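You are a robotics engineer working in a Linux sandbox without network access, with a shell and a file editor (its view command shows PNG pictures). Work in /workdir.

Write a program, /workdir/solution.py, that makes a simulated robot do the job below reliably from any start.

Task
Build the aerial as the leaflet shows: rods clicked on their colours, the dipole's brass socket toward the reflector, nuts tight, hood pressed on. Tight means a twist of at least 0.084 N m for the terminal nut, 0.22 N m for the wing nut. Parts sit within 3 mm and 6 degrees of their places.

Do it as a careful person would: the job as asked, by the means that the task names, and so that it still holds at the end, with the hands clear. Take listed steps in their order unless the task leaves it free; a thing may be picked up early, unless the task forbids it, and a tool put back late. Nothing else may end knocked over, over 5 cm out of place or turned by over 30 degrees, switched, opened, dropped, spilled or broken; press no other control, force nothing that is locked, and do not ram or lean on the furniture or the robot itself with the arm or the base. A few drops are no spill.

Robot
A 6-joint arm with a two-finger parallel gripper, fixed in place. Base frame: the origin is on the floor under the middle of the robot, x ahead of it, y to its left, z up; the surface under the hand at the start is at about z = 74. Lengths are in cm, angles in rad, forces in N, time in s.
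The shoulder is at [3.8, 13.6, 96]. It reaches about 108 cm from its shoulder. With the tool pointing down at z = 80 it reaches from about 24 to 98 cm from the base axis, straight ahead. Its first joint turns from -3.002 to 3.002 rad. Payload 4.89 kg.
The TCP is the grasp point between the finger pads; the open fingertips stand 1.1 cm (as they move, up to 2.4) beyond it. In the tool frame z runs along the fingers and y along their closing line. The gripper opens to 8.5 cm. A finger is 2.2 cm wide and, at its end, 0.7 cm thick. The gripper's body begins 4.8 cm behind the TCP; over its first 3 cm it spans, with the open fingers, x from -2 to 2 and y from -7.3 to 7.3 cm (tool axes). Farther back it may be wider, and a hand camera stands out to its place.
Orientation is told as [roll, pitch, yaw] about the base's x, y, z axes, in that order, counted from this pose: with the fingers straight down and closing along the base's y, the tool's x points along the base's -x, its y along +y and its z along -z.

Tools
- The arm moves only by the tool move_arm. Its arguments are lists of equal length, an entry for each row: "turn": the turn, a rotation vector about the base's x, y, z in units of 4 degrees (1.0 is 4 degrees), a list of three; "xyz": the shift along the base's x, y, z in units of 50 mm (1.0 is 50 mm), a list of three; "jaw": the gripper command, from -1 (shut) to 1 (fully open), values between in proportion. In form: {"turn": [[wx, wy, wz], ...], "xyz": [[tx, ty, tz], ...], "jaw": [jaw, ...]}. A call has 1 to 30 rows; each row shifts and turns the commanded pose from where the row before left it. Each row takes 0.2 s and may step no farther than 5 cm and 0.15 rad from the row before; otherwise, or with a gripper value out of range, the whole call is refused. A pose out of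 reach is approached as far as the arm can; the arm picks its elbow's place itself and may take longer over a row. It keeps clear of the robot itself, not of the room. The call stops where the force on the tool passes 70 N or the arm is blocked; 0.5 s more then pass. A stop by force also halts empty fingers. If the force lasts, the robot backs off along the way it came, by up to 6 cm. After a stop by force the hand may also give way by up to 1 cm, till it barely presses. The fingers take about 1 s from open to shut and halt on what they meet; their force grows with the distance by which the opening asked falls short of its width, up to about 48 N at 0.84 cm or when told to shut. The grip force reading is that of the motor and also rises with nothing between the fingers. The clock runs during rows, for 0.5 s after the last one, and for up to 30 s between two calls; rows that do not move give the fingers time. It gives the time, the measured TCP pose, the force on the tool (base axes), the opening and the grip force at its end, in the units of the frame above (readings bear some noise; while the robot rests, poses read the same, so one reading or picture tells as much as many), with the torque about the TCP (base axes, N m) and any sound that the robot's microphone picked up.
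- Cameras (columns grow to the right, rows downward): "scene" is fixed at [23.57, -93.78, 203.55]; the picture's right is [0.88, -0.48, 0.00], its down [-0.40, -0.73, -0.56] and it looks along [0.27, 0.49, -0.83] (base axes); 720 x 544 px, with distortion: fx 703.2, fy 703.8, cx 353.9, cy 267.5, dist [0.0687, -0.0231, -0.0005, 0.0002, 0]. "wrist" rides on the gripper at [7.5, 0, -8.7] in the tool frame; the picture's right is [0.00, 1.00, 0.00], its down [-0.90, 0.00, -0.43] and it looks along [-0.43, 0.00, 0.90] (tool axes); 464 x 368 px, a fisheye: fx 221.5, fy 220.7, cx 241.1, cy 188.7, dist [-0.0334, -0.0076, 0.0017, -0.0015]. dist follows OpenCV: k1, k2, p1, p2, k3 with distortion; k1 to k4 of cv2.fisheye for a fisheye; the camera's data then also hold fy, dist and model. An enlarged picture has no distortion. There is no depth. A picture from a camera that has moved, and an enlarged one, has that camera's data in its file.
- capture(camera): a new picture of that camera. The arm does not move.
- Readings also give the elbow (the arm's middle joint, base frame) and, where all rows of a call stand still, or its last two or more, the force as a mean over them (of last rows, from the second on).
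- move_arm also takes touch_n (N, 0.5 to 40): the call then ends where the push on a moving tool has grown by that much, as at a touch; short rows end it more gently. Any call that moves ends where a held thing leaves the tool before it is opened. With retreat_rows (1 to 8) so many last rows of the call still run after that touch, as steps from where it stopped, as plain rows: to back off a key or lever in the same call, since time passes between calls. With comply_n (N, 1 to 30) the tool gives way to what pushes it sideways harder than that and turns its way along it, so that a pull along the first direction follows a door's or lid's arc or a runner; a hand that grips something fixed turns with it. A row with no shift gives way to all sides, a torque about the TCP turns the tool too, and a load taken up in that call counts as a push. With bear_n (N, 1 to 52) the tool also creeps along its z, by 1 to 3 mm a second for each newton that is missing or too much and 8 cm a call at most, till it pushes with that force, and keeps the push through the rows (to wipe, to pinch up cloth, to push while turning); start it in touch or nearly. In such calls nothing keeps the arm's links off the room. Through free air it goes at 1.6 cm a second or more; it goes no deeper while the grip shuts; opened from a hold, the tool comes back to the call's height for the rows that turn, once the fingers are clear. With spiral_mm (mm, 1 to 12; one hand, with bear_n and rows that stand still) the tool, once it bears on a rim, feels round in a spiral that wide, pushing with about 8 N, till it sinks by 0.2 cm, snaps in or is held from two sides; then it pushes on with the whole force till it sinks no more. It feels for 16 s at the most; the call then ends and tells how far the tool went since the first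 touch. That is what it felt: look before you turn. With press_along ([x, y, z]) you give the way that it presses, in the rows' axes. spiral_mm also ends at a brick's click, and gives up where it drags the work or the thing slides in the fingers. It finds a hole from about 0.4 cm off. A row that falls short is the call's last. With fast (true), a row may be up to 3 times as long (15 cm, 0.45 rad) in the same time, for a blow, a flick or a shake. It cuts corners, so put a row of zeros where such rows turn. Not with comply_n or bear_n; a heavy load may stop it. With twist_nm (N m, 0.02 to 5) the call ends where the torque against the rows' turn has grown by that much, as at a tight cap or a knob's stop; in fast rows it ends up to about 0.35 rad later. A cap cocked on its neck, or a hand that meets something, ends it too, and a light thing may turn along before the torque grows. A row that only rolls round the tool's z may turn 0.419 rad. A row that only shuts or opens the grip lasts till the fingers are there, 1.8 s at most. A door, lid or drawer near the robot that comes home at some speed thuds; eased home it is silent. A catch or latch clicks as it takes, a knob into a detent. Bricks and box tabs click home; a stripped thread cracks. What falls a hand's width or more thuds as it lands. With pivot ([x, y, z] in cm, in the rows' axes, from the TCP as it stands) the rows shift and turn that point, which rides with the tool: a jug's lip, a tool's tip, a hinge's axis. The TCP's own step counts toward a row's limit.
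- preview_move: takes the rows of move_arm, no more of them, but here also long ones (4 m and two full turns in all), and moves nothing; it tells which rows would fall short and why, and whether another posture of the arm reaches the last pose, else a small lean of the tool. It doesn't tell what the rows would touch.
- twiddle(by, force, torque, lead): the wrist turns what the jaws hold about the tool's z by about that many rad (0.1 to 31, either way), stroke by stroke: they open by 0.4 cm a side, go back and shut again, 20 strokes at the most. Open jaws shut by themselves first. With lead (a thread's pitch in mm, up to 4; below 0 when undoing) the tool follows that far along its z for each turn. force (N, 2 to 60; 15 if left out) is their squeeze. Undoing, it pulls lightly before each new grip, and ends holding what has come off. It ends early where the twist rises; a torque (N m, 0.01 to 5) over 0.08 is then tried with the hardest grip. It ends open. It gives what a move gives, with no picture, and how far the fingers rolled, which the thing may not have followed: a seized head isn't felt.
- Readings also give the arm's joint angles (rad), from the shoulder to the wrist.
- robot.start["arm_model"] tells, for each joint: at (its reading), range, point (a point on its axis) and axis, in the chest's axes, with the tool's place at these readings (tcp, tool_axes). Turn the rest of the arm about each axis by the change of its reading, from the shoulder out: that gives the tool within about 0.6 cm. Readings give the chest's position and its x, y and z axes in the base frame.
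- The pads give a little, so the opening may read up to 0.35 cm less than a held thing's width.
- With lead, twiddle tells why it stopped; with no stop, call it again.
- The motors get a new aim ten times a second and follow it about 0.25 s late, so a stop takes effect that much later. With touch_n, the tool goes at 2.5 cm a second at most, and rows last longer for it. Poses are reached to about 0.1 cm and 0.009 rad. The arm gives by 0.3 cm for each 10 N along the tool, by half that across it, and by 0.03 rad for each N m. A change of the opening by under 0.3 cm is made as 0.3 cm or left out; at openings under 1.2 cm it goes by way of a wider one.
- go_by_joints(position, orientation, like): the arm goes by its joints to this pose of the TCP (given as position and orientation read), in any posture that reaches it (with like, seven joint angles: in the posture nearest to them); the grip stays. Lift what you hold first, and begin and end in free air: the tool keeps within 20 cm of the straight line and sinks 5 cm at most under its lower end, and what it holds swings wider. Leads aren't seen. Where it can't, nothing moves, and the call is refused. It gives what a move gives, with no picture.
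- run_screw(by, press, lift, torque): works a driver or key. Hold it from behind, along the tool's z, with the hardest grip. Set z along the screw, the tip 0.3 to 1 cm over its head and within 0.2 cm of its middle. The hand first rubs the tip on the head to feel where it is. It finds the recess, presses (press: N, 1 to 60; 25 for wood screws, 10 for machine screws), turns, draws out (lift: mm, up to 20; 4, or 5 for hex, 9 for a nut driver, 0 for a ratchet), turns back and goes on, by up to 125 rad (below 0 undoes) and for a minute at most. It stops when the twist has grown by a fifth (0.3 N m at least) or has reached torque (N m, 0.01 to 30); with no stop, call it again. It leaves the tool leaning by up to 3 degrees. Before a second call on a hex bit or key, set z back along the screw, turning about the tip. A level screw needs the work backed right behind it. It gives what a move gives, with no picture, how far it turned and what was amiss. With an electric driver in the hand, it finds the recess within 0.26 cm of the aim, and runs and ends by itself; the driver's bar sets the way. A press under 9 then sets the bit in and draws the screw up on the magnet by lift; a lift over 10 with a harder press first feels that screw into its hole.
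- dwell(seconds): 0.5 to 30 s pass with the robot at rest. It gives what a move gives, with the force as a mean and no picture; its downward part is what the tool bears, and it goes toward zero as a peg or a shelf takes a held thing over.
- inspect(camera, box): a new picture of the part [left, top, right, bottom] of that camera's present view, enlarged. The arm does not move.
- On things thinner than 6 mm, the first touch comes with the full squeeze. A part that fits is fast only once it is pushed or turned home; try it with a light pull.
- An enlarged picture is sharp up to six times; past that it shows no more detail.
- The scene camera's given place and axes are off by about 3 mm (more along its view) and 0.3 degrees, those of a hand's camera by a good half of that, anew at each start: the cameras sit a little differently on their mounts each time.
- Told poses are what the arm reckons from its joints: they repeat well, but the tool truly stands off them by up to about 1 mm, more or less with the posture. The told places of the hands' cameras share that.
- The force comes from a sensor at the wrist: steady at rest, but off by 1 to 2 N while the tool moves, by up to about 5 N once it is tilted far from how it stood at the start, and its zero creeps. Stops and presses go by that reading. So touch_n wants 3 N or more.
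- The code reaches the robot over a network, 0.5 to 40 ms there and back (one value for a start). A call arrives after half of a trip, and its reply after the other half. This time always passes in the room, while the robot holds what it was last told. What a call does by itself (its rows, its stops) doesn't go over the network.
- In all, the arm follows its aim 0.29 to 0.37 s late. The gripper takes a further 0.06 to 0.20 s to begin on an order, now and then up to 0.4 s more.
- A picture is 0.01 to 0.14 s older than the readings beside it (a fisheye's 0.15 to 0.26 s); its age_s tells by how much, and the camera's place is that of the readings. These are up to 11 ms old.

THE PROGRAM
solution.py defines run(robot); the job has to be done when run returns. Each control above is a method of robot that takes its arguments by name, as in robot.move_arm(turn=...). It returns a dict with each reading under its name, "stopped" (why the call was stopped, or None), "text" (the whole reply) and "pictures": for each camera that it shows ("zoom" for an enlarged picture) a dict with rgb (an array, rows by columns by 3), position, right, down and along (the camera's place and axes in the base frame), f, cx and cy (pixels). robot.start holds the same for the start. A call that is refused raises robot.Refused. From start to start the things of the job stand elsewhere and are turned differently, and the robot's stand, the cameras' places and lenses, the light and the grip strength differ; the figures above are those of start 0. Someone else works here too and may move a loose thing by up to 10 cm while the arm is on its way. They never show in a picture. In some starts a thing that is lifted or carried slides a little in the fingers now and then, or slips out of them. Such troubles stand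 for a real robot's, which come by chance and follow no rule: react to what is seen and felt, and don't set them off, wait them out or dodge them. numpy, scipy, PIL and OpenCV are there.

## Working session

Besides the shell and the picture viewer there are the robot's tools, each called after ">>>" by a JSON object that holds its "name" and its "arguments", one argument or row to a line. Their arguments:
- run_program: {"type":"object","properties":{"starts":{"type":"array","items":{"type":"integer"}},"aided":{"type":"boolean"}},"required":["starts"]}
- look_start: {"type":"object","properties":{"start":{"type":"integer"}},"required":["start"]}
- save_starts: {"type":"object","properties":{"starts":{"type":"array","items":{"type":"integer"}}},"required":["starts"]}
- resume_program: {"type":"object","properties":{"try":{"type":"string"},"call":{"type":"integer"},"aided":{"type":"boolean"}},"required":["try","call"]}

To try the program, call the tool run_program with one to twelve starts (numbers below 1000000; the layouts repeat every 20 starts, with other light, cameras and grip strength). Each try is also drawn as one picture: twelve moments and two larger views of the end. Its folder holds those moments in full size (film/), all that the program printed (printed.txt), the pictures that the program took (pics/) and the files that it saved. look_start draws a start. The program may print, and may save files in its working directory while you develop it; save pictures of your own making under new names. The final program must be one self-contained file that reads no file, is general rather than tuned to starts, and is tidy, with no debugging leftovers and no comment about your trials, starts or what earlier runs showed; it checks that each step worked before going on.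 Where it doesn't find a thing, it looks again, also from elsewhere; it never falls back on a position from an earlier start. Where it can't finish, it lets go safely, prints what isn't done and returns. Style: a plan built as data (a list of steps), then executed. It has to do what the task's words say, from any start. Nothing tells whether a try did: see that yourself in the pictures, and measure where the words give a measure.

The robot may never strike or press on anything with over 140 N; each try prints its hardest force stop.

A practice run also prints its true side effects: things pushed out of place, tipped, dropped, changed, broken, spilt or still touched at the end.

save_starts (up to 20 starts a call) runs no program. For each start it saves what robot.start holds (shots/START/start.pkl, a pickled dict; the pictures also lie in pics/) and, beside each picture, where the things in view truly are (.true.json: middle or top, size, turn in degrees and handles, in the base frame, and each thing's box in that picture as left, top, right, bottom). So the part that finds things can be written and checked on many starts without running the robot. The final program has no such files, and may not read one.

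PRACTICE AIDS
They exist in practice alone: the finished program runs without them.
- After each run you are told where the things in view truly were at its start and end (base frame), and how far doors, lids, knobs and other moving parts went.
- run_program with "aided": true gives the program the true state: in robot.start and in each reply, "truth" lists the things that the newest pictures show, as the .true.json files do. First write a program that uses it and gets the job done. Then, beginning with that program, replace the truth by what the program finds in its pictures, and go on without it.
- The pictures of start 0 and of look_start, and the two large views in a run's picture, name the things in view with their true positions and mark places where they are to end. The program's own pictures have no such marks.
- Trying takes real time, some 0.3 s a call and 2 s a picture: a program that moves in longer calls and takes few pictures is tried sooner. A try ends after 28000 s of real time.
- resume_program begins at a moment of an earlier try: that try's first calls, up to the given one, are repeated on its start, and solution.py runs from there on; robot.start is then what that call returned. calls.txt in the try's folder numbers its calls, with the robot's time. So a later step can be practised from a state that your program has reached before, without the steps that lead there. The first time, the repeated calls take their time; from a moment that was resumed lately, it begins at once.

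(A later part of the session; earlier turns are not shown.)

```bash
cd /workdir; cat src/50_pictures.py src/55_fitting.py
```

```text
# ---------------------------------------------------------------- pictures

# Each material: how much its colour scatters, then its colours from deep shade to full light.
PALETTE = {
    "bench": (0.1, (16, 31, 24), (37, 62, 53), (52, 84, 73), (68, 103, 90), (84, 122, 108)),
    "red": (0.3, (17, 3, 2), (61, 7, 6), (140, 30, 25), (165, 47, 43), (183, 69, 65)),
    "orange": (0.3, (37, 12, 2), (78, 32, 5), (167, 84, 22), (183, 99, 40), (194, 117, 57)),
    "yellow": (0.4, (25, 20, 1), (64, 55, 3), (171, 153, 16), (189, 173, 43), (201, 189, 69)),
    "green": (0.25, (2, 15, 4), (7, 53, 14), (29, 111, 41), (54, 131, 64), (72, 147, 81)),
    "blue": (0.25, (1, 5, 13), (5, 19, 53), (27, 61, 128), (48, 82, 151), (67, 98, 162)),
    "navy": (0.16, (2, 6, 12), (8, 18, 31), (24, 42, 62), (38, 58, 82), (53, 72, 94)),
    "black": (0.1, (2, 3, 3), (5, 7, 6), (19, 21, 21), (50, 54, 52), (95, 105, 97)),
    "brass": (0.3, (13, 13, 0), (31, 32, 3), (89, 67, 7), (198, 169, 46), (230, 213, 69)),
    "wood": (0.1, (22, 18, 7), (62, 51, 28), (123, 104, 65), (153, 133, 88), (171, 153, 105)),
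    "grey": (0.1, (17, 23, 21), (33, 40, 37), (103, 112, 111), (131, 142, 141), (150, 160, 158)),
    "metal": (0.1, (19, 34, 33), (69, 80, 74), (128, 139, 130), (211, 224, 214), (238, 251, 246)),
    "paper": (0.1, (18, 26, 29), (61, 65, 57), (148, 155, 140), (173, 181, 165), (189, 194, 179)),
    "circuit": (0.16, (8, 38, 17), (19, 71, 35), (29, 93, 49), (55, 115, 72), (67, 135, 86)),
    "core": (0.5, (2, 3, 1), (5, 6, 3), (37, 22, 15), (126, 63, 31), (193, 117, 58)),
}
MATERIALS = list(PALETTE)
SHADE_RANKS = (0.0, 0.12, 0.5, 0.88, 1.0)
BENCH_GREEN = np.array([55, 88, 76])
LEVELS = 56


def colour_bins(rgb):
    """The cell of each colour in a cube that is finer toward black."""
    cells = np.minimum(np.sqrt(np.maximum(rgb, 0) / 290) * LEVELS, LEVELS - 1).astype(np.int32)
    return (cells[..., 0] * LEVELS + cells[..., 1]) * LEVELS + cells[..., 2]


def colour_density(scatter, *shades, n=100000):
    """How likely a material is to show each cell of the colour cube."""
    dice = np.random.default_rng(0)
    light = dice.random(n)
    roots = np.array([np.interp(light, SHADE_RANKS, channel) for channel in np.sqrt(shades).T]).T
    blur = scatter * np.exp(0.4 * dice.normal(size=(n, 1))) * (dice.normal(size=(n, 3)) + 1.5 * dice.normal(size=(n, 1)))
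    counts = np.bincount(colour_bins(np.maximum(roots + blur, 0) ** 2), minlength=LEVELS ** 3)
    return gaussian_filter(counts.reshape((LEVELS,) * 3) / n, 0.5).ravel()


@functools.cache
def densities():
    return np.array([colour_density(*PALETTE[name]) for name in MATERIALS], np.float32)


@functools.cache
def stray_density():
    """How likely a colour is for something that has not been accounted for."""
    return 0.25 * densities().mean(0) + 0.05 / LEVELS ** 3


@functools.cache
def hand_shape(opening):
    """The part of the hand that the wrist camera sees, in the tool's frame."""
    tip, y = fingertip(opening), opening / 2
    spans = [(1.2, y - 0.06, y + 0.85, tip - 3.9, tip + 0.1), (0.9, y + 0.6, y + 1.45, tip - 3.9, tip - 0.5),
             (1.6, y - 0.2, y + 3.3, tip - 6, tip - 3.7), (2.1, 0, 7.5, -10, -4.0)]
    return Shape([box("black", both(x), (s * y0, s * y1), (z0, z1)) for x, y0, y1, z0, z1 in spans for s in both(1)], spacing=9)


def camera_of(picture):
    return pose(picture["position"], np.c_[picture["right"], picture["down"], picture["along"]])


class View:
    """An enlarged picture of the wrist camera. Colours are weighed at half its size, edges are sought in full."""

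    def __init__(self, picture, tool, opening):
        self.picture, self.tool, self.opening = picture, tool, opening
        self.rgb, self.f, self.centre = picture["rgb"], picture["f"], np.array([picture["cx"], picture["cy"]])
        self.told = inv(tool) @ camera_of(picture)
        self.small = cv2.resize(self.rgb, None, fx=0.5, fy=0.5, interpolation=cv2.INTER_AREA)
        self.adjust(pose(), np.ones(3))

    def adjust(self, correction, gains):
        """Applies the correction of the camera's mount and the white balance."""
        self.camera = self.tool @ correction @ self.told
        glare = self.small.min(-1, keepdims=True) > 230
        self.eye, self.bins = self.camera[:3, 3], colour_bins(np.where(glare, PALETTE["metal"][-1], self.small * gains))
        self.smooth = cv2.GaussianBlur(np.sqrt(self.rgb * gains / 255 + 0.02).astype(np.float32), (0, 0), 0.9)
        self.layers = {}

    def project(self, points):
        """Pixels and depths of points."""
        local = carry(inv(self.camera), points)
        return local[..., :2] / np.maximum(local[..., 2:], 1.0) * self.f + self.centre, local[..., 2]

    def cells(self, pixels):
        """Flat places of pixels in the half-size picture, and whether they are in it."""
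        rows, columns = self.bins.shape
        u, v = np.floor((pixels[..., 0] + 0.5) / 2).astype(int), np.floor((pixels[..., 1] + 0.5) / 2).astype(int)
        inside = (u >= 0) & (u < columns) & (v >= 0) & (v < rows)
        return np.where(inside, v * columns + u, 0), inside

    def grid(self):
        v, u = 2.0 * np.indices(self.bins.shape) + 0.5
        return np.stack([(u - self.centre[0]) / self.f, (v - self.centre[1]) / self.f, np.ones_like(u)], -1)

    def floor(self, height=0.0):
        """Where each half-size pixel meets a level at this height above the bench."""
        rays = self.grid @ self.camera[:3, :3].T
        return self.eye + rays * (BENCH_Z + height - self.eye[2]) / np.minimum(rays[..., 2:], -0.05)

    def layer(self, shape, T):
        """Windows of the half-size picture with the depth at which each solid of a shape is seen, and its material."""
        key = id(shape), T.tobytes()
        if key not in self.layers:
            local, windows = inv(T) @ self.camera, []
            for i, corners in enumerate(shape.corners):
                pixels, depth = self.project(carry(T, corners))
                low, high = np.clip([pixels.min(0) / 2, pixels.max(0) / 2 + 2], 0, self.bins.shape[::-1]).astype(int)
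                if (high > low).all() and depth.max() > 1:
                    window = np.s_[low[1]:high[1], low[0]:high[0]]
                    rays = self.grid[window]
                    enter, leave = shape.spans(local[:3, 3], rays.reshape(-1, 3) @ local[:3, :3].T, slice(i, i + 1))
                    seen = np.where((leave > enter) & (enter > 0), enter, np.inf).reshape(rays.shape[:2])
                    windows.append((window, seen, MATERIALS.index(shape.solids[i].colour)))
            self.layers[key] = windows
        return self.layers[key]

    def expect(self, things):
        """Depth and material that the hand and the known things lead one to expect at each half-size pixel."""
        depth, material = np.full(self.bins.shape, np.inf, np.float32), np.zeros(self.bins.shape, int)
        for shape, T in [(hand_shape(round(self.opening, 1)), self.tool)] + [(t.shape, t.pose) for t in things]:
            for window, seen, index in self.layer(shape, T):
                material[window][seen < depth[window]] = index
                depth[window] = np.minimum(depth[window], seen)
        return depth, material


class Evidence:
    """How much each pixel of a view speaks for each material of a shape (-1 to 1), given the known things."""

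    def __init__(self, view, shape, known):
        self.view, self.shape = view, shape
        depth, material = view.expect(known)
        self.depth = cv2.erode(depth, np.ones((3, 3))).ravel()
        kernel = np.ones((5, 5))
        near = [cv2.erode(material.astype(np.uint8), kernel), cv2.dilate(material.astype(np.uint8), kernel), material]
        expected = np.max([densities()[m, view.bins] for m in near], 0) + stray_density()[view.bins]
        self.colours = sorted({s.colour for s in shape.solids}, key=[s.colour for s in shape.solids].index)
        likely = np.array([densities()[MATERIALS.index(c), view.bins] for c in self.colours])
        self.maps = ((likely - expected) / (likely + expected) * np.isfinite(depth)).reshape(len(self.colours), -1)
        self.colour_of = np.array([self.colours.index(s.colour) for s in shape.solids])[shape.skin_solid]
        self.shiny = np.array([s.colour == "metal" for s in shape.solids])[shape.skin_solid]

    def weigh(self, poses, some=slice(None)):
        """For each pose, the area that speaks for it less that against it, and the whole area seen."""
        shape, view = self.shape, self.view
        result = np.zeros((2, len(poses)))
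        pixels, depth = view.project(at(poses, shape.middle))
        reach = 1.4 * shape.radius * view.f / np.maximum(depth, 1)[:, None]
        near = ((pixels > -reach) & (pixels < len(view.rgb) + reach)).all(-1)
        if near.any():
            poses = poses[near]
            areas = shape.shown[:, some][np.argmax((at(inv(poses), view.eye) - shape.middle) @ DIRECTIONS.T, -1)]
            local = carry((inv(view.camera) @ poses).astype(np.float32), shape.skin[some, :3].astype(np.float32))
            cells, inside = view.cells(local[..., :2] / np.maximum(local[..., 2:], 1) * view.f + view.centre.astype(np.float32))
            areas = areas * (inside & (local[..., 2] < self.depth[cells] + 0.3))
            if self.shiny.any():
                upward = poses[:, 2, :3] @ shape.skin[some, 3:6].T
                areas = areas * np.where(self.shiny[some], np.clip(2.5 * upward - 0.2, 0, 1), 1)
            result[:, near] = (areas * self.maps[self.colour_of[some], cells]).sum(-1), areas.sum(-1)
        return result

    def spots(self, height):
        """Places on the bench where the shape's main material shows, each with the area that it stands for."""
        strong = cv2.blur(self.maps[0].reshape(self.view.bins.shape), (3, 3)) > 0.3
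        places = self.view.floor(height)[strong]
        return places, np.square(places - self.view.eye).sum(-1) * (2 / self.view.f) ** 2
# ---------------------------------------------------------------- finding a thing's pose

FLAT = ("jig", "leaflet", "board", "long batten", "short batten")
STEADY = ("dipole", "hood", "balun", "reflector")


def rests_of(kind):
    """The axes with which a kind of thing can lie on the bench; upright comes first."""
    sides = np.pi * np.array({"hood": [X / 2, Y / 2], "wing nut": [X / 2, X / 1.5]}.get(kind, [Y / 2]))
    return rot([0 * X] if kind in FLAT else [0 * X, *sides, *-sides, np.pi * Y])


def laid(shape, middles, axes, lifts=0.0):
    """Poses with these axes whose middles lie over these places, and whose lowest points are at the lifts."""
    places = middles - axes @ shape.middle
    places[..., 2] = BENCH_Z + np.asarray(lifts) - (axes[..., 2, :] @ shape.hull.T).min(-1)
    return pose(places, axes)


def lowest(shape, poses):
    return (poses[..., 2, :3] @ shape.hull.T).min(-1) + poses[..., 2, 3] - BENCH_Z


class Search:
    """Breeds poses of a thing till they explain the colours in some views."""

    def __init__(self, thing, views, known, dice):
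        self.kind, self.shape, self.dice = thing.kind, thing.shape, dice
        self.evidence = [Evidence(view, self.shape, known) for view in views]
        self.area = self.shape.shown.sum(1).max()

    def weigh(self, poses, samples=None):
        count = len(self.shape.skin)
        some = slice(None) if samples is None or samples >= count else self.dice.permutation(count)[:samples]
        scale = count / min(samples or count, count)
        return sum(e.weigh(poses, some) for e in self.evidence) * scale / self.area

    def score(self, poses, samples=None):
        """The evidence for each pose, less what is unlikely in it: lying high or askew, or turned as this thing seldom is."""
        support, seen = self.weigh(poses, samples)
        askew = np.sqrt(np.maximum(1 - np.abs(poses[:, 2, :3]).max(-1) ** 2, 0))
        overturned = (self.kind in STEADY) * (poses[:, 2, 2] < 0.5)
        averted = (self.kind == "leaflet") * (np.sum(poses[:, :2, 1] * poses[:, :2, 3], -1) < 0)
        return support - seen * (0.03 * lowest(self.shape, poses) + 0.12 * np.minimum(askew, 0.3) + 0.12 * overturned + averted)

    def quality(self, T):
        """The share of what is seen of the thing that speaks for this pose, and how much is seen."""
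        support, seen = self.weigh(T[None])[:, 0]
        return support / max(seen, 0.25), seen

    def seeds(self, allowed, count):
        main = self.shape.skin[self.evidence[0].colour_of == 0, :3]
        places, areas = map(np.concatenate, zip(*(e.spots(1.0) for e in self.evidence)))
        areas = areas * allowed(places)
        if not areas.any():
            return np.zeros((0, 4, 4))
        crowd = np.unique(np.round(places[:, :2] / 3), axis=0, return_inverse=True)[1].ravel()
        odds = areas / np.sqrt(np.bincount(crowd, areas)[crowd] + 1e-9)
        rests = rests_of(self.kind)
        axes = rot(self.dice.uniform(-np.pi, np.pi, (count, 1)) * Z) @ rests[self.dice.integers(len(rests), size=count)]
        anchors = main[self.dice.integers(len(main), size=count)] - self.shape.middle
        places = places[self.dice.choice(len(places), count, p=odds / odds.sum())]
        return laid(self.shape, places - 0.7 * (axes @ anchors[..., None])[..., 0], axes)

    def offspring(self, poses, stride):
        n, shape, dice = len(poses), self.shape, self.dice
        sizes = stride * np.exp(dice.uniform(-2.2, 0, (n, 1)))
        halves = (shape.high - shape.low) / 2
        axes, lifts = poses[:, :3, :3], lowest(shape, poses)
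        steps = axes @ (sizes * dice.normal(size=(n, 3)) * np.sqrt(halves / halves.mean()))[..., None]
        middles = at(poses, shape.middle) + steps[..., 0]
        axes = rot(sizes * dice.normal(size=(n, 1)) / shape.radius * Z) @ axes
        leap = dice.random(n)
        if self.kind in FLAT:
            return laid(shape, middles, rot(np.pi * (leap < 0.1)[:, None] * Z) @ axes)
        levers = np.sqrt(np.square(halves).sum() - np.square(halves))
        axes = axes @ rot(1.5 * sizes * dice.normal(size=(n, 3)) / levers * (dice.random((n, 3)) < 0.3))
        flips = np.eye(3)[dice.choice(3, n, p=halves / halves.sum())] * dice.integers(1, 4, (n, 1)) * np.pi / 2
        axes = axes @ rot(flips * (leap < 0.12)[:, None])
        nearest = np.eye(3)[np.abs(axes[:, 2]).argmax(-1)] * np.sign(axes[:, 2])
        axes = rot(swing_onto((axes @ nearest[..., None])[..., 0], Z) * (leap > 0.85)[:, None]) @ axes
        lifts = lifts + 1.5 * sizes[:, 0] * dice.normal(size=n) * (dice.random(n) < 0.35)
        return laid(shape, middles, axes, np.clip(lifts, 0, 3) * (dice.random(n) > 0.1))

    def distinct(self, poses, scores, count, apart):
        """The best poses that differ from each other."""
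        order = np.argsort(-scores)[:400]
        marks = carry(poses[order], self.shape.middle + np.diag(np.maximum(self.shape.high - self.shape.low, 3) / 2))
        keep, free = [], np.ones(len(order), bool)
        while free.any() and len(keep) < count:
            keep.append(free.argmax())
            free &= np.linalg.norm(marks - marks[keep[-1]], axis=-1).max(-1) > apart
        return poses[order[keep]]

    def run(self, allowed, guesses=(), count=4000):
        """The best pose, or None where nothing of the thing's colour shows."""
        poses = np.concatenate([self.seeds(allowed, count), np.reshape(guesses, (-1, 4, 4))])
        if not len(poses):
            return None
        poses = np.concatenate([self.distinct(poses, self.score(poses, 120), 40, 1.2), np.reshape(guesses, (-1, 4, 4))])
        size = 0.5 + 0.1 * self.shape.radius
        for keep, stride, samples in [(20, 1.5, 150)] * 3 + [(10, 1.0, 250)] * 4 + [(4, 0.6, 500)] * 4 + [(1, 0.3, 900)] * 3:
            brood = np.repeat(poses, 120000 // samples // len(poses), 0)
            poses = np.concatenate([poses, self.offspring(brood, stride * size)])
            poses = self.distinct(poses, self.score(poses, samples) - 9 * ~allowed(at(poses, self.shape.middle)), keep, 1.2)
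        return poses[0]


def contour(shape, T, view, depth):
    """The edges of a shape that a view shows: places, unit normals in the picture, and weights."""
    eye = at(inv(T), view.eye)
    core, tangent, first, second, rounding = np.split(shape.edges, [3, 6, 9, 12], axis=1)
    sight = unit(eye - core)
    facing = np.c_[np.sum(first * sight, -1), np.sum(second * sight, -1)]
    bulge, across = unit(first + second), unit(np.cross(tangent, sight))
    across *= np.where(np.sum(across * bulge, -1) < 0, -1, 1)[:, None]
    crease = (facing > 0.08).all(-1)
    places = core + rounding * np.where(crease[:, None], bulge, across)
    lit = (np.c_[first @ T[2, :3], second @ T[2, :3]] > 0.4) & (facing > 0)
    mirror = np.array([s.colour == "metal" and not s.round for s in shape.solids])[shape.edge_solid]
    weights = np.where(mirror, np.where(lit.any(-1), 1.0, 0.15), np.where(crease, 0.25, 1.0))
    weights = np.where(shape.edge_solid < 0, 1.0, weights) * (facing.max(-1) >= 0)
    weights *= np.linalg.norm(np.cross(tangent, sight), axis=-1) * ~shape.hides(places, eye, shape.edge_solid)
    places = carry(T, places)
    pixels, distance = view.project(places)
    cells, inside = view.cells(pixels)
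    weights *= inside & (distance < depth[cells] + 0.4)
    along = unit(view.project(places + 0.01 * tangent @ T[:3, :3].T)[0] - pixels)
    keep = weights > 0.05
    return places[keep], (along[:, ::-1] * [1, -1])[keep], weights[keep]


def common_shift(strength, normals, weights, reach):
    """The shift of all edge samples together that puts most of them on edges, as an offset along each normal."""
    shifts = np.array(list(itertools.product(np.linspace(-reach, reach, 21), repeat=2)))
    shifts = shifts[np.linalg.norm(shifts, axis=1) <= reach]
    widened = maximum_filter1d(strength, 2 * int(reach / 16) + 1, axis=1)
    cells = np.round(normals @ shifts.T).astype(int) + strength.shape[1] // 2
    votes = weights @ np.take_along_axis(widened, cells, 1) * (1 - 0.3 * np.square(shifts / reach).sum(-1))
    return normals @ shifts[votes.argmax()]


def edge_offsets(view, pixels, normals, weights, reach):
    """How far along each normal the matching edge lies, in pixels, and how far that may be trusted (0 to 1)."""
    steps = np.arange(-np.ceil(reach) - 4, np.ceil(reach) + 5)
    lines = pixels[:, None] + steps[:, None] * normals[:, None]
    profile = sum(cv2.remap(view.smooth, (lines + side * (normals[:, ::-1] * [1, -1])[:, None]).astype(np.float32), None,
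                            cv2.INTER_LINEAR, borderMode=cv2.BORDER_REPLICATE) for side in (-2, 0, 2)) / 3
    slope = np.linalg.norm(profile[:, 2:] - profile[:, :-2], axis=-1)
    left, middle, right = slope[:, :-2], slope[:, 1:-1], slope[:, 2:]
    clarity = middle ** 2 / (middle ** 2 + 0.04 ** 2)
    strength = clarity * middle ** 0.3
    apart = (steps[2:-2] - common_shift(strength, normals, weights, reach)[:, None]) / max(0.6 * reach, 2.0)
    peaks = (middle >= left) & (middle >= right)
    best = (np.arange(len(pixels)), np.argmax(strength * peaks * np.exp(-np.square(apart)), -1))
    between = (right - left)[best] / np.maximum(2 * (2 * middle - left - right)[best], 1e-6)
    return steps[2:-2][best[1]] + np.clip(between, -0.5, 0.5), (clarity * peaks / (1 + np.square(2 * apart)))[best]


def nudged(T, step, centre):
    return shifted(turned(T, step[3:], centre), step[:3])


def edge_equations(shape, T, view, depth, reach):
    """Weighted rows that tie a small shift and turn of the pose, about its middle, to the edges seen (in cm)."""
    places, normals, weights = contour(shape, T, view, depth)
    if len(places) < 4:
        return np.zeros((0, 3)), np.zeros((0, 3)), np.zeros(0), np.zeros(0), np.zeros(2)
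    pixels, distance = view.project(places)
    scale = view.f / np.median(distance)
    offsets, clarity = edge_offsets(view, pixels, normals, weights, max(reach * scale, 1.0))
    planes = np.c_[normals, -np.sum(normals * (pixels - view.centre), -1) / view.f] @ view.camera[:3, :3].T
    planes *= (view.f / distance / scale)[:, None]
    trust = weights * clarity
    return places, planes, offsets / scale, trust * min(scale / 30, 1.5) ** 2, np.array([trust.sum(), weights.sum()])


def fit_edges(shape, T, views, known, freedom, reach=0.35, axes=np.eye(3)):
    """Refines a pose by the edges in some views; freedom gives how far it may shift (cm) and turn (rad) on each of the axes.

    Returns the pose and the share of its edges that were found.
    """
    depths = [cv2.erode(view.expect(known)[0], np.ones((3, 3))).ravel() for view in views]
    springs = np.kron(np.eye(2), axes) * 0.03 / freedom
    stiffness, moved = springs @ springs.T, np.zeros(6)
    for span in np.geomspace(reach, 0.05, 8):
        centre = at(T, shape.middle)
        *columns, tallies = zip(*(edge_equations(shape, T, view, depth, span) for view, depth in zip(views, depths)))
        places, planes, offsets, trust = map(np.concatenate, columns)
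        rows = np.c_[planes, np.cross(places - centre, planes)]
        step = np.linalg.solve(rows.T * trust @ rows + stiffness, rows.T * trust @ offsets - stiffness @ moved)
        T, moved = nudged(T, step, centre), moved + step
    found, shown = sum(tallies) + np.array([0, 1e-6])
    return T, found / shown


def fit_mount(jig, views, known, gains):
    """The correction of the camera's mount with which views of the jig from several sides agree; refines the jig's pose."""
    stiffness = np.diag((0.25 / np.array([2, 2, 0.07, 0.002, 0.002, 0.1, 0.2, 0.2, 0.2, 0.004, 0.004, 0.004])) ** 2)
    correction, moved = pose(), np.zeros(12)
    depths = [cv2.erode(view.expect(known)[0], np.ones((3, 3))).ravel() for view in views]
    for span in np.geomspace(1.2, 0.05, 10):
        centre, normal, right = jig.middle(), stiffness.copy(), -stiffness @ moved
        for view, depth in zip(views, depths):
            places, planes, offsets, trust, _ = edge_equations(jig.shape, jig.pose, view, depth, span)
            axes = view.tool[:3, :3]
            rows = np.c_[planes, np.cross(places - centre, planes), -planes @ axes, -np.cross(places - view.eye, planes) @ axes]
            normal, right = normal + rows.T * trust @ rows, right + rows.T * trust @ offsets
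        step = np.linalg.solve(normal, right)
        jig.pose, moved = nudged(jig.pose, step[:6], centre), moved + step
        correction = nudged(correction, step[6:], at(correction, views[0].told[:3, 3]))
        for view in views:
            view.adjust(correction, gains)
    return correction


def knurl_lead(T, views):
    """How much rougher the side of a terminal nut looks on its upper half than on its lower."""
    roughness = np.full(2, 1e-3)
    for view in views:
        eye = at(inv(T), view.eye)
        angles = np.arctan2(eye[1], eye[0]) + np.linspace(-0.9, 0.9, 37)
        for half, heights in enumerate((np.linspace(0.15, 0.6, 6), np.linspace(1.0, 1.55, 6))):
            places = np.array([np.c_[0.64 * np.cos(angles), 0.64 * np.sin(angles), np.full(37, z)] for z in heights])
            pixels = view.project(carry(T, places))[0].astype(np.float32)
            shades = np.log(cv2.remap(view.rgb, pixels, None, cv2.INTER_LINEAR)[..., 0].mean(0) + 20)
            roughness[half] += np.sort(np.abs(np.diff(shades[::2], 2)))[:-3].mean()
    return np.log(roughness[1] / roughness[0])
```

```bash
cd /workdir; cat src/60_eyes.py src/70_handling.py src/80_building.py
```

```text
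# ---------------------------------------------------------------- looking

PLAN_AXIS = np.arange(-170.0, 171.0)
PLAN = np.stack([*np.meshgrid(PLAN_AXIS, PLAN_AXIS), np.full((len(PLAN_AXIS),) * 2, BENCH_Z)], -1)


def greenish(rgb):
    shades = np.log(rgb + 4.0)
    over_red, over_blue = shades[..., 1] - shades[..., 0], shades[..., 1] - shades[..., 2]
    return (over_red > 0.2) & (over_red < 0.75) & (over_blue > -0.03) & (over_red + 2 * over_blue > 0.38) & (rgb[..., 1] > 35)


def green_plan(picture):
    """A picture as a plan of the bench's level: 1 where it shows green, below 0 where it doesn't, 0 outside it."""
    local = carry(inv(camera_of(picture)), PLAN)
    flat = local[..., :2] / np.maximum(local[..., 2:], 1e-3)
    square = np.minimum(np.square(flat).sum(-1, keepdims=True), 1.5)
    stretch = 1 + np.polyval([*picture.get("dist", (0, 0))[1::-1], 0], square)
    pixels = np.clip(flat * stretch * picture["f"] + [picture["cx"], picture["cy"]], -9, 9999)
    green = greenish(cv2.GaussianBlur(picture["rgb"], (0, 0), 1.2)).astype(np.float32)
    return cv2.remap(1.4 * green - 0.4, pixels.astype(np.float32), None, cv2.INTER_LINEAR)


def bench_in(pictures):
    """The bench's pose, with y pointing away from the robot; None if too little of it shows."""
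    plans = np.array([green_plan(picture) for picture in pictures])
    plan = np.where(plans.max(0) > 0, plans.max(0), plans.min(0))
    best, found = 0.4, None
    for axes in rot(np.radians(np.arange(-180.0, 0))[:, None] * Z):
        places = PLAN @ axes.T
        askew = cv2.remap(plan, (places[..., :2] - PLAN_AXIS[0]).astype(np.float32), None, cv2.INTER_LINEAR)
        cover = cv2.blur(askew, tuple(int(n) for n in 2 * BENCH_HALF), borderType=cv2.BORDER_CONSTANT)
        if cover.max() > best:
            best, found = cover.max(), pose(places.reshape(-1, 3)[cover.argmax()], axes)
    if found is not None and inv(found)[1, 3] > 0:
        found = found @ pose(axes=rot(np.pi * Z))
    return found


SIGHTS = unit([(-0.09, 0.45, 1), (-0.58, 0, 1), (-0.09, -0.45, 1)])
SURVEY_FLOOR = 102.5
FOUND = 0.2
LEVEL = (0.5, 0.5, 0.005, 0.001, 0.001, 0.05)
NUDGED = (0.1, 0.1, 0.005, 0.003, 0.003, 0.01)
PINCHED = (0.02, 0.05, 0.002, 0.0005, 0.002, 0.0005)
SLID = (0.1, 0.05, 0.1, 0.0005, 0.05, 0.0005)
LOOSE = (0.3, 0.3, 0.3, 0.15, 0.15, 0.15)


class Eyes:
    """Finds things with the wrist camera and keeps their poses in the room up to date."""

    def __init__(self, robot, arm, room):
        self.robot, self.arm, self.room = robot, arm, room
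        self.lens = robot.start["pictures"]["wrist"]
        self.mount = inv(arm.tool) @ camera_of(self.lens)
        self.correction, self.gains = pose(), np.ones(3)
        self.dice = np.random.default_rng(1)

    def known(self, *skip):
        return [self.room.bench] + self.room.others(*skip)

    def view(self, target, radius):
        """An enlarged picture of what lies within a radius of the target."""
        local = at(inv(self.arm.tool @ self.mount), target)
        angle = np.arctan2(np.hypot(*local[:2]), local[2])
        angle *= 1 + np.polyval([*self.lens["dist"][::-1], 0], angle ** 2)
        half = np.clip(self.lens["f"] * np.arctan(radius / np.linalg.norm(local)), 39, 130)
        middle = np.array([self.lens["cx"], self.lens["cy"]]) + self.lens["f"] * angle * unit(local[:2])
        middle = np.clip(middle, half, np.array(self.lens["rgb"].shape[1::-1]) - half)
        reply = self.robot.inspect(camera="wrist", box=np.r_[middle - half, middle + half].tolist())
        view = View(reply["pictures"]["zoom"], self.arm.tool, self.arm.opening)
        view.adjust(self.correction, self.gains)
        return view

    def stances(self, target, sights, yaws, tilts, distances):
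        """Sets of tool poses, each set with one orientation, that have the target in these sights; and how awkward each is."""
        outward = target - self.room.linkage.base
        yaw, tilt, distance = np.array(list(itertools.product(yaws, np.radians(tilts), distances))).T[..., None]
        azimuth = np.arctan2(outward[1], outward[0])
        axes = rot(azimuth * Z) @ rot(-tilt * Y) @ rot(yaw * Z) @ TOOL_DOWN
        places = target - (distance[..., None] * sights + self.mount[:3, 3]) @ np.swapaxes(axes, 1, 2)
        return pose(places, axes[:, None]), (0.1 * np.abs(yaw - yaws[0]) + 0.4 * np.abs(tilt) + 0.6 * np.log(distance))[:, 0]

    def find_bench(self):
        picture = self.robot.start["pictures"]["scene"]
        for _ in range(3):
            self.room.bench.pose = bench_in([picture])
            if self.room.bench.pose is not None:
                return picture
            inward = unit((self.room.linkage.base - self.arm.aim[:3, 3]) * [1, 1, 0])
            self.arm.move(shifted(self.arm.aim, 5 * inward + 8 * Z), rest=2)
            picture = self.robot.capture(camera="scene")["pictures"]["scene"]
        raise Setback("the bench is not to be seen")

    def overview(self, yaw):
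        """Views of the whole bench, taken from above everything on it."""
        targets = [(x, -18, 0) for x in np.linspace(-50, 50, 5)] + [(x, 14, 0) for x in np.linspace(50, -50, 5)]
        targets = carry(self.room.bench.pose, targets)
        first = np.linalg.norm(targets - self.arm.aim[:3, 3], axis=1).argmin()
        views, balls = [], hand_balls(FULL_OPENING)
        self.arm.spread()
        self.arm.travel(self.room.raised(self.arm.aim, SURVEY_FLOOR - BENCH_Z, FULL_OPENING, None))
        for target in np.roll(targets, -first, 0):
            tools, costs = self.stances(target, unit([(-0.14, 0, 1)]), [yaw, 0.0], range(-20, 50, 10), (42, 48, 56))
            tools = tools[:, 0]
            high = (carry(tools, balls[:, :3])[..., 2] - balls[:, 3]).min(-1) > SURVEY_FLOOR
            costs[~high | (self.room.gap(tools, FULL_OPENING) < 2.5)] = np.inf
            if np.isfinite(costs.min()):
                self.arm.travel(tools[costs.argmin()])
                views.append(self.view(target, 26))
        return views

    def begin(self):
        """Finds the bench, the light and the things; returns the views that show them."""
        scene = self.find_bench()
        views = self.overview(0.0)
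        refined = bench_in([scene] + [view.picture for view in views])
        self.room.bench.pose = self.room.bench.pose if refined is None else refined
        pixels = np.concatenate([view.small[self.room.inland(view.floor()) > 2] for view in views])
        self.gains = BENCH_GREEN / np.median(pixels[greenish(pixels)], 0)
        for view in views:
            view.adjust(self.correction, self.gains)
        self.identify(views)
        return views

    def survey(self):
        """Looks over the whole bench again, with the camera turned another way."""
        self.identify(self.overview(self.dice.uniform(-1.2, 1.2)))

    def search(self, thing, views):
        return Search(thing, views, self.known(thing), self.dice)

    def gone(self, thing, views):
        quality, seen = self.search(thing, views).quality(thing.pose)
        return seen > 0.6 and quality < 0

    def identify(self, views):
        """Seeks each thing that has no pose yet or is no longer where it was; doubtful finds get a second search."""
        loose = [t for t in self.room.things.values() if not t.built]
        for thing in [t for t in loose if t.pose is not None and self.gone(t, views)]:
            thing.pose = None
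        sought = [t for t in loose if t.pose is None]
        for _ in range(2):
            doubtful = []
            for thing in sought:
                search = self.search(thing, views)
                guesses, thing.pose = thing.guesses(), None
                T = search.run(lambda places: self.room.open_bench(places) & thing.possible(places), guesses)
                quality, seen = (0, 0) if T is None else search.quality(T)
                if quality > FOUND and seen > 0.4:
                    thing.pose = fit_edges(thing.shape, T, views, self.known(), LEVEL, 0.8)[0] if thing.kind in FLAT else T
                doubtful += [thing] * int(quality < 0.5)
            sought = doubtful

    def calibrate(self, earlier):
        """Sees the jig from several sides, which gives its pose and how the camera sits; then corrects the earlier views."""
        jig, views = self.room.things["jig"], []
        for yaw, x in ((-1.6, 14.0), (0.0, 2.0), (1.6, 8.0)):
            target = at(jig.pose, (x, 0, BOOM_TOP))
            tools, costs = self.stances(target, SIGHTS, [yaw, 0.7 * yaw, 0.4 * yaw], (0, 15, 30), (19, 24))
            costs[self.room.gap(tools, FULL_OPENING).min(-1) < 2.5] = np.inf
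            for tool in tools[costs.argmin()] if np.isfinite(costs.min()) else []:
                self.arm.travel(tool)
                views += [self.view(target, 10), self.view(target, 5)]
        self.correction = fit_mount(jig, views, self.known(jig), self.gains)
        for view in earlier:
            view.adjust(self.correction, self.gains)
        for thing in self.room.others(jig):
            freedom = LEVEL if thing.kind in FLAT else LOOSE
            thing.pose = fit_edges(thing.shape, thing.pose, earlier, self.known(thing), freedom, 0.6)[0]

    def viewpoints(self, thing, yaw):
        """Three tool poses from which as much as may be of a thing shows; None if the hand can't get near."""
        target, shape = thing.middle(), thing.shape
        yaws = wrap(yaw + np.radians([0, 45, -45, 90, -90, 135, -135]))
        tools, costs = self.stances(target, SIGHTS, yaws, (0, 15, 30, 45), (21, 26, 33))
        marks = carry(thing.pose, shape.skin[self.dice.permutation(len(shape.skin))[:50], :3]) + 0.2 * Z
        near = [t for t in self.room.others(thing) if t.distance(target[None], 20)[0] < 20]
        best, chosen = np.inf, None
        for i in np.argsort(costs):
            if costs[i] < best and self.room.gap(tools[i], FULL_OPENING).min() > 2.2:
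                hidden = [np.any([t.shape.hides(carry(inv(t.pose), marks), at(inv(t.pose), eye)) for t in near], 0)
                          for eye in at(tools[i], self.mount[:3, 3])]
                best, chosen = min((best, chosen), (costs[i] + 1.5 * np.mean(hidden), i), key=lambda pair: pair[0])
        return None if chosen is None else tools[chosen]

    def follow(self, things, views):
        """Seeks near by those of the things that the views show to have moved."""
        for thing in [t for t in things if not t.built and t.pose is not None and self.gone(t, views)]:
            search, before = self.search(thing, views), thing.middle()
            T = search.run(lambda places: np.linalg.norm(places - before, axis=-1) < 14 + thing.shape.radius)
            thing.pose = T if T is not None and search.quality(T)[0] > FOUND + 0.1 else None

    def study(self, thing, yaw=0.0):
        """Measures a thing's pose from close by; tells whether it was there to be measured."""
        before, wide, close = thing.middle(), [], []
        self.arm.spread()
        tools = self.viewpoints(thing, yaw)
        if tools is None:
            return thing.lose()
        for tool in tools if gap(self.arm.aim, tools[0])[0] < gap(self.arm.aim, tools[-1])[0] else tools[::-1]:
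            self.arm.travel(tool)
            wide.append(self.view(before, max(11, thing.shape.radius + 2)))
            close.append(self.view(before, min(thing.shape.radius + 1.6, 4.8)))
        self.follow([thing] + self.room.others(thing), wide)
        if thing.pose is None or np.linalg.norm(thing.middle() - before) > 1.5:
            return False
        views = close + wide if thing.shape.radius > 4 else close
        search = self.search(thing, views)
        T = search.run(lambda places: np.linalg.norm(places - before, axis=-1) < 3 + 0.3 * thing.shape.radius, [thing.pose], 2000)
        T, edges = self.settled(thing, *fit_edges(thing.shape, T, views, self.known(thing), LOOSE), views)
        thing.pose = self.right_way_round(thing, T, search, close)
        if search.quality(thing.pose)[0] < FOUND or edges < 0.25:
            return thing.lose()
        return np.linalg.norm(thing.middle() - before) < 1.5

    def settled(self, thing, T, edges, views):
        """The pose laid flat on the bench, where that fits the edges about as well and clashes with nothing."""
        upward = T[:3, :3] @ max(rests_of(thing.kind)[:, 2], key=lambda up: up @ T[2, :3])
        if upward[2] < 0.985 or lowest(thing.shape, T) > 0.3:
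            return T, edges
        flat = laid(thing.shape, at(T, thing.shape.middle), rot(swing_onto(upward, Z)) @ T[:3, :3])
        flat, share = fit_edges(thing.shape, flat, views, self.known(thing), (0.3, 0.3, 0.02, 0.001, 0.001, 0.1), 0.2)
        free = self.room.clearance(carry(flat, thing.shape.outline), 0.0, (thing,), bench=False) > -0.1
        return (flat, share) if free and share > 0.85 * edges else (T, edges)

    def locate(self, thing):
        """Measures a thing's pose, seeking it over the whole bench if need be."""
        for attempt in range(6):
            if thing.pose is None:
                self.survey()
            if thing.pose is not None and self.study(thing, self.dice.uniform(-1.5, 1.5) * (attempt > 1)):
                return
        raise Setback("the %s is not to be found" % thing.name)

    def still_there(self, thing):
        """Whether a picture of what lies before the fingers agrees with a thing's pose."""
        views = [self.view(self.focus(thing, thing.pose), min(thing.shape.radius + 1.5, 5))]
        T, edges = fit_edges(thing.shape, thing.pose, views, self.known(thing), NUDGED, 0.4, views[0].camera[:3, :3])
        quality, seen = self.search(thing, views).quality(T)
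        moved = np.linalg.norm(at(T, thing.shape.middle) - thing.middle())
        return seen < 0.15 or (quality > 0 and edges > 0.2 and moved < 0.35)

    def in_hand(self, thing, hold):
        """How a thing sits in the fingers: as supposed but for a small sideways error, unless it has clearly slid."""
        tool, shape, known = self.arm.tool, thing.shape, self.known(thing)
        views = [self.view(self.focus(thing, tool @ hold), min(shape.radius + 1.5, 5))]
        level = tool[:3, :3]
        near, share = fit_edges(shape, tool @ hold, views, known, PINCHED, 0.15, level)
        far, better = max((fit_edges(shape, tool @ hold, views, known, SLID, reach, level) for reach in (0.5, 1.2)),
                          key=lambda fit: fit[1])
        self.last = near, share, far, better
        return inv(tool) @ (far if better > 1.25 * share and better > 0.3 else near)

    def focus(self, thing, T):
        """The point of a thing's length that is nearest to the fingers."""
        along = at(inv(T), self.arm.tool[:3, 3])[1]
        return at(T, thing.shape.middle + Y * np.clip(along, *both(max(thing.shape.high[1] - 4, 0))))

    @staticmethod
    def right_way_round(thing, T, search, views):
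        """Tells apart the poses of a thing that have almost the same outline."""
        if thing.kind == "dipole":
            twins = np.array([T, T @ pose(axes=rot(np.pi * Z))])
            return twins[search.weigh(twins)[0].argmax()]
        if thing.kind == "nut":
            T = turned(T, np.pi * T[:3, 0], at(T, thing.shape.middle)) if knurl_lead(T, views) < 0 else T
            level = unit(np.cross(Z, T[:3, 2])) if abs(T[2, 2]) < 0.95 else T[:3, 1]
            return pose(T[:3, 3], np.c_[np.cross(level, T[:3, 2]), level, T[:3, 2]])
        return T
# ---------------------------------------------------------------- picking up and putting down

SQUEEZE = {"hood": 0.4}


class Hands:
    """Picks things up, carries them and puts them down."""

    def __init__(self, arm, eyes, planner):
        self.arm, self.eyes, self.planner = arm, eyes, planner

    def pick(self, thing, move):
        arm = self.arm
        arm.set_jaws(spare(move.width), 1)
        arm.travel(move.way_in[0])
        if not self.eyes.still_there(thing):
            raise Setback("the %s has moved" % thing.name)
        grip = move.way_in[1]
        arm.move(shifted(grip, unit((move.way_in[0] - grip)[:3, 3])), grip, step=0.5, touch_n=5, rest=1)
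        if gap(arm.tool, grip)[0] > 0.3:
            arm.move(move.way_in[0])
            raise Setback("the fingers met something on their way to the %s" % thing.name)
        arm.gripped = arm.set_jaws(move.width - SQUEEZE.get(thing.kind, 0.9), 3)
        if not -0.38 < arm.gripped - move.width < 0.25:
            arm.set_jaws(spare(move.width))
            arm.move(move.way_in[0])
            raise Setback("the fingers did not close on the %s as they should" % thing.name)
        arm.load = Load(thing, shifted(move.hold, at(inv(arm.tool), grip[:3, 3]) * [1, 0, 1]))
        arm.move(*move.way_out, step=1.5)
        arm.check_load()

    def tool_for(self, T, height=0.0):
        """The tool's pose that has the load this high above a pose."""
        return shifted(T @ inv(self.arm.load.hold), height * Z)

    def hover(self, T, height):
        """Carries the load to this high above a pose, and makes up for how it has slid."""
        self.arm.travel(self.tool_for(T, height + 1.0))
        self.arm.load = self.arm.load._replace(hold=self.eyes.in_hand(*self.arm.load))
        self.arm.move(self.tool_for(T, height))
        self.arm.check_load()

    def let_go(self, T=None):
        """Opens the fingers, leaving the load where it is or where it will settle, and draws back."""
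        arm = self.arm
        thing, hold = arm.load
        thing.pose, arm.load = arm.tool @ hold if T is None else T, None
        arm.set_jaws(spare(arm.gripped + 0.1), 3)
        way = self.planner.way_in(arm.aim, arm.gripped + 0.1)
        arm.move(shifted(arm.aim, -3.5 * arm.aim[:3, 2]) if way is None else way[0], step=1.2)

    def put_down(self, T):
        self.hover(T, 0.8)
        self.arm.move(self.tool_for(T, -0.12), step=0.12, touch_n=3)
        self.arm.check_load()
        self.let_go(T)

    def free(self):
        """Puts down on a bare spot whatever the hand still holds."""
        arm = self.arm
        if arm.load:
            arm.move(shifted(arm.aim, 3.5 * Z), step=1.0)
            arm.check_load()
            spot = self.planner.spot_for(arm.load, arm.aim, arm.opening)
            if spot is None:
                raise Setback("there is no room for the %s" % arm.load.thing.name)
            arm.travel(self.tool_for(spot, 2.0))
            arm.move(self.tool_for(spot, -1.0), step=0.15, touch_n=3)
            self.let_go()

    def put_aside(self, thing, limit=2.1, depth=0):
        """Moves a thing to a bare spot, and before it any loose part that is in its way."""
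        move = self.planner.to_bench(thing, limit)
        if move is not None:
            self.pick(thing, move)
            return self.put_down(move.target)
        hindrance = self.planner.in_the_way(thing) if depth < 2 else None
        if hindrance is None:
            raise Setback("there is no way to grip the %s" % thing.name)
        self.eyes.locate(hindrance)
        return self.put_aside(hindrance, limit, depth + 1)

    def fetch(self, thing, seat):
        """Takes a thing in a grip that suits its seat, first standing it up if need be; returns the seat turned to suit."""
        for attempt in range(6):
            self.eyes.locate(thing)
            move = self.planner.to_seat(thing, seat)
            if move is not None:
                self.pick(thing, move)
                return move.target
            self.put_aside(thing, 2.1 + 0.5 * attempt)
        raise Setback("the %s won't stand up" % thing.name)
# ---------------------------------------------------------------- building

THINGS = [*FLAT, "dipole", *(colour + " rod" for colour in ROD_LENGTHS), "reflector", "hood", "balun",
          "first nut", "second nut", "wing nut"]

# How high above its seat each part first meets the aerial, and below what height it is caught there.
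HEIGHTS = {"reflector": (1.8, 0.3), "wing nut": (1.0, 0.85), "dipole": (1.2, 0.9), "balun": (1.05, 0.3), "nut": (0.9, 0.8),
           "hood": (2.3, 0.6), "rod": (1.2, 0.9)}
STROKE_END = 2.2
WING_NUT_TWIST = 0.36


class Builder:
    """The steps of the job. Each checks its result, and raises Setback if it has to be tried anew."""

    def __init__(self, robot):
        kinds = {"first nut": "nut", "second nut": "nut"}
        self.things = {name: Thing(name, kinds.get(name)) for name in THINGS}
        self.room = Room(Linkage(robot.start), self.things)
        self.arm = Arm(robot, self.room)
        self.eyes, self.planner = Eyes(robot, self.arm, self.room), Planner(self.room)
        self.hands = Hands(self.arm, self.eyes, self.planner)

    def seat_of(self, part):
        return self.things["jig"].pose @ pose(SEATS[part.name])

    def find(self, jig):
        """Surveys the bench and measures the jig."""
        views = self.eyes.begin()
        if jig.pose is None or self.things["leaflet"].pose is None:
            raise Setback("the jig or the leaflet is not to be seen")
        self.eyes.calibrate(views)
        jig.built = True
        for name in SEATS:
            if self.things[name].pose is None or self.things[name].shape.radius < 2.5:
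                self.eyes.locate(self.things[name])

    def clear(self, jig):
        """Takes away the parts that the aerial would cover."""
        for name in list(SEATS)[1:]:
            part = self.things[name]
            for _ in range(3):
                if part.pose is not None and self.room.off_site(carry(part.pose, part.shape.outline)).min() < 1:
                    self.eyes.locate(part)
                    self.hands.put_aside(part)

    def height(self, seat):
        """How high the load stands above a seat."""
        return (self.arm.tool @ self.arm.load.hold - seat)[2, 3]

    def bring(self, part):
        """Fetches a part and lets it down on its seat till it is caught there; returns the seat turned to suit."""
        arm, (entry, caught) = self.arm, HEIGHTS[part.kind.split()[-1] if part.kind.endswith("rod") else part.kind]
        seat = self.hands.fetch(part, self.seat_of(part))
        self.hands.hover(seat, entry + 0.4)
        arm.move(self.hands.tool_for(seat, -0.05), step=0.2, touch_n=4)
        arm.check_load()
        if self.height(seat) > caught:
            arm.move(arm.aim, rest=9, bear_n=8, spiral_mm=4)
            arm.check_load()
        if self.height(seat) > caught:
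            raise Setback("the %s does not go onto its seat" % part.name)
        return seat

    def roll(self):
        """The reading of the arm's last joint."""
        return self.room.linkage.solve(self.arm.aim)[0][5]

    def spin_wing_nut(self, seat):
        """Drives the wing nut down with the fingers as a fork round its hub; tells whether it came tight."""
        arm = self.arm
        for _ in range(24):
            stroke = STROKE_END - self.roll()
            while stroke > 0.05 and not arm.move(arm.aim @ pose(axes=rot(stroke / 2 * Z)), arm.aim @ pose(axes=rot(stroke * Z)), swing=0.41, twist_nm=0.25, loaded=True):
                arm.dwell()
                if arm.torque[2] > WING_NUT_TWIST:
                    return True
                stroke = STROKE_END - self.roll()
            arm.set_jaws(4.7)
            arm.move(*(arm.aim @ pose(axes=rot(-share * (np.pi + 0.5) * Z)) for share in (0.5, 1)), swing=0.41)
            arm.set_jaws(1.7)
        return False
```

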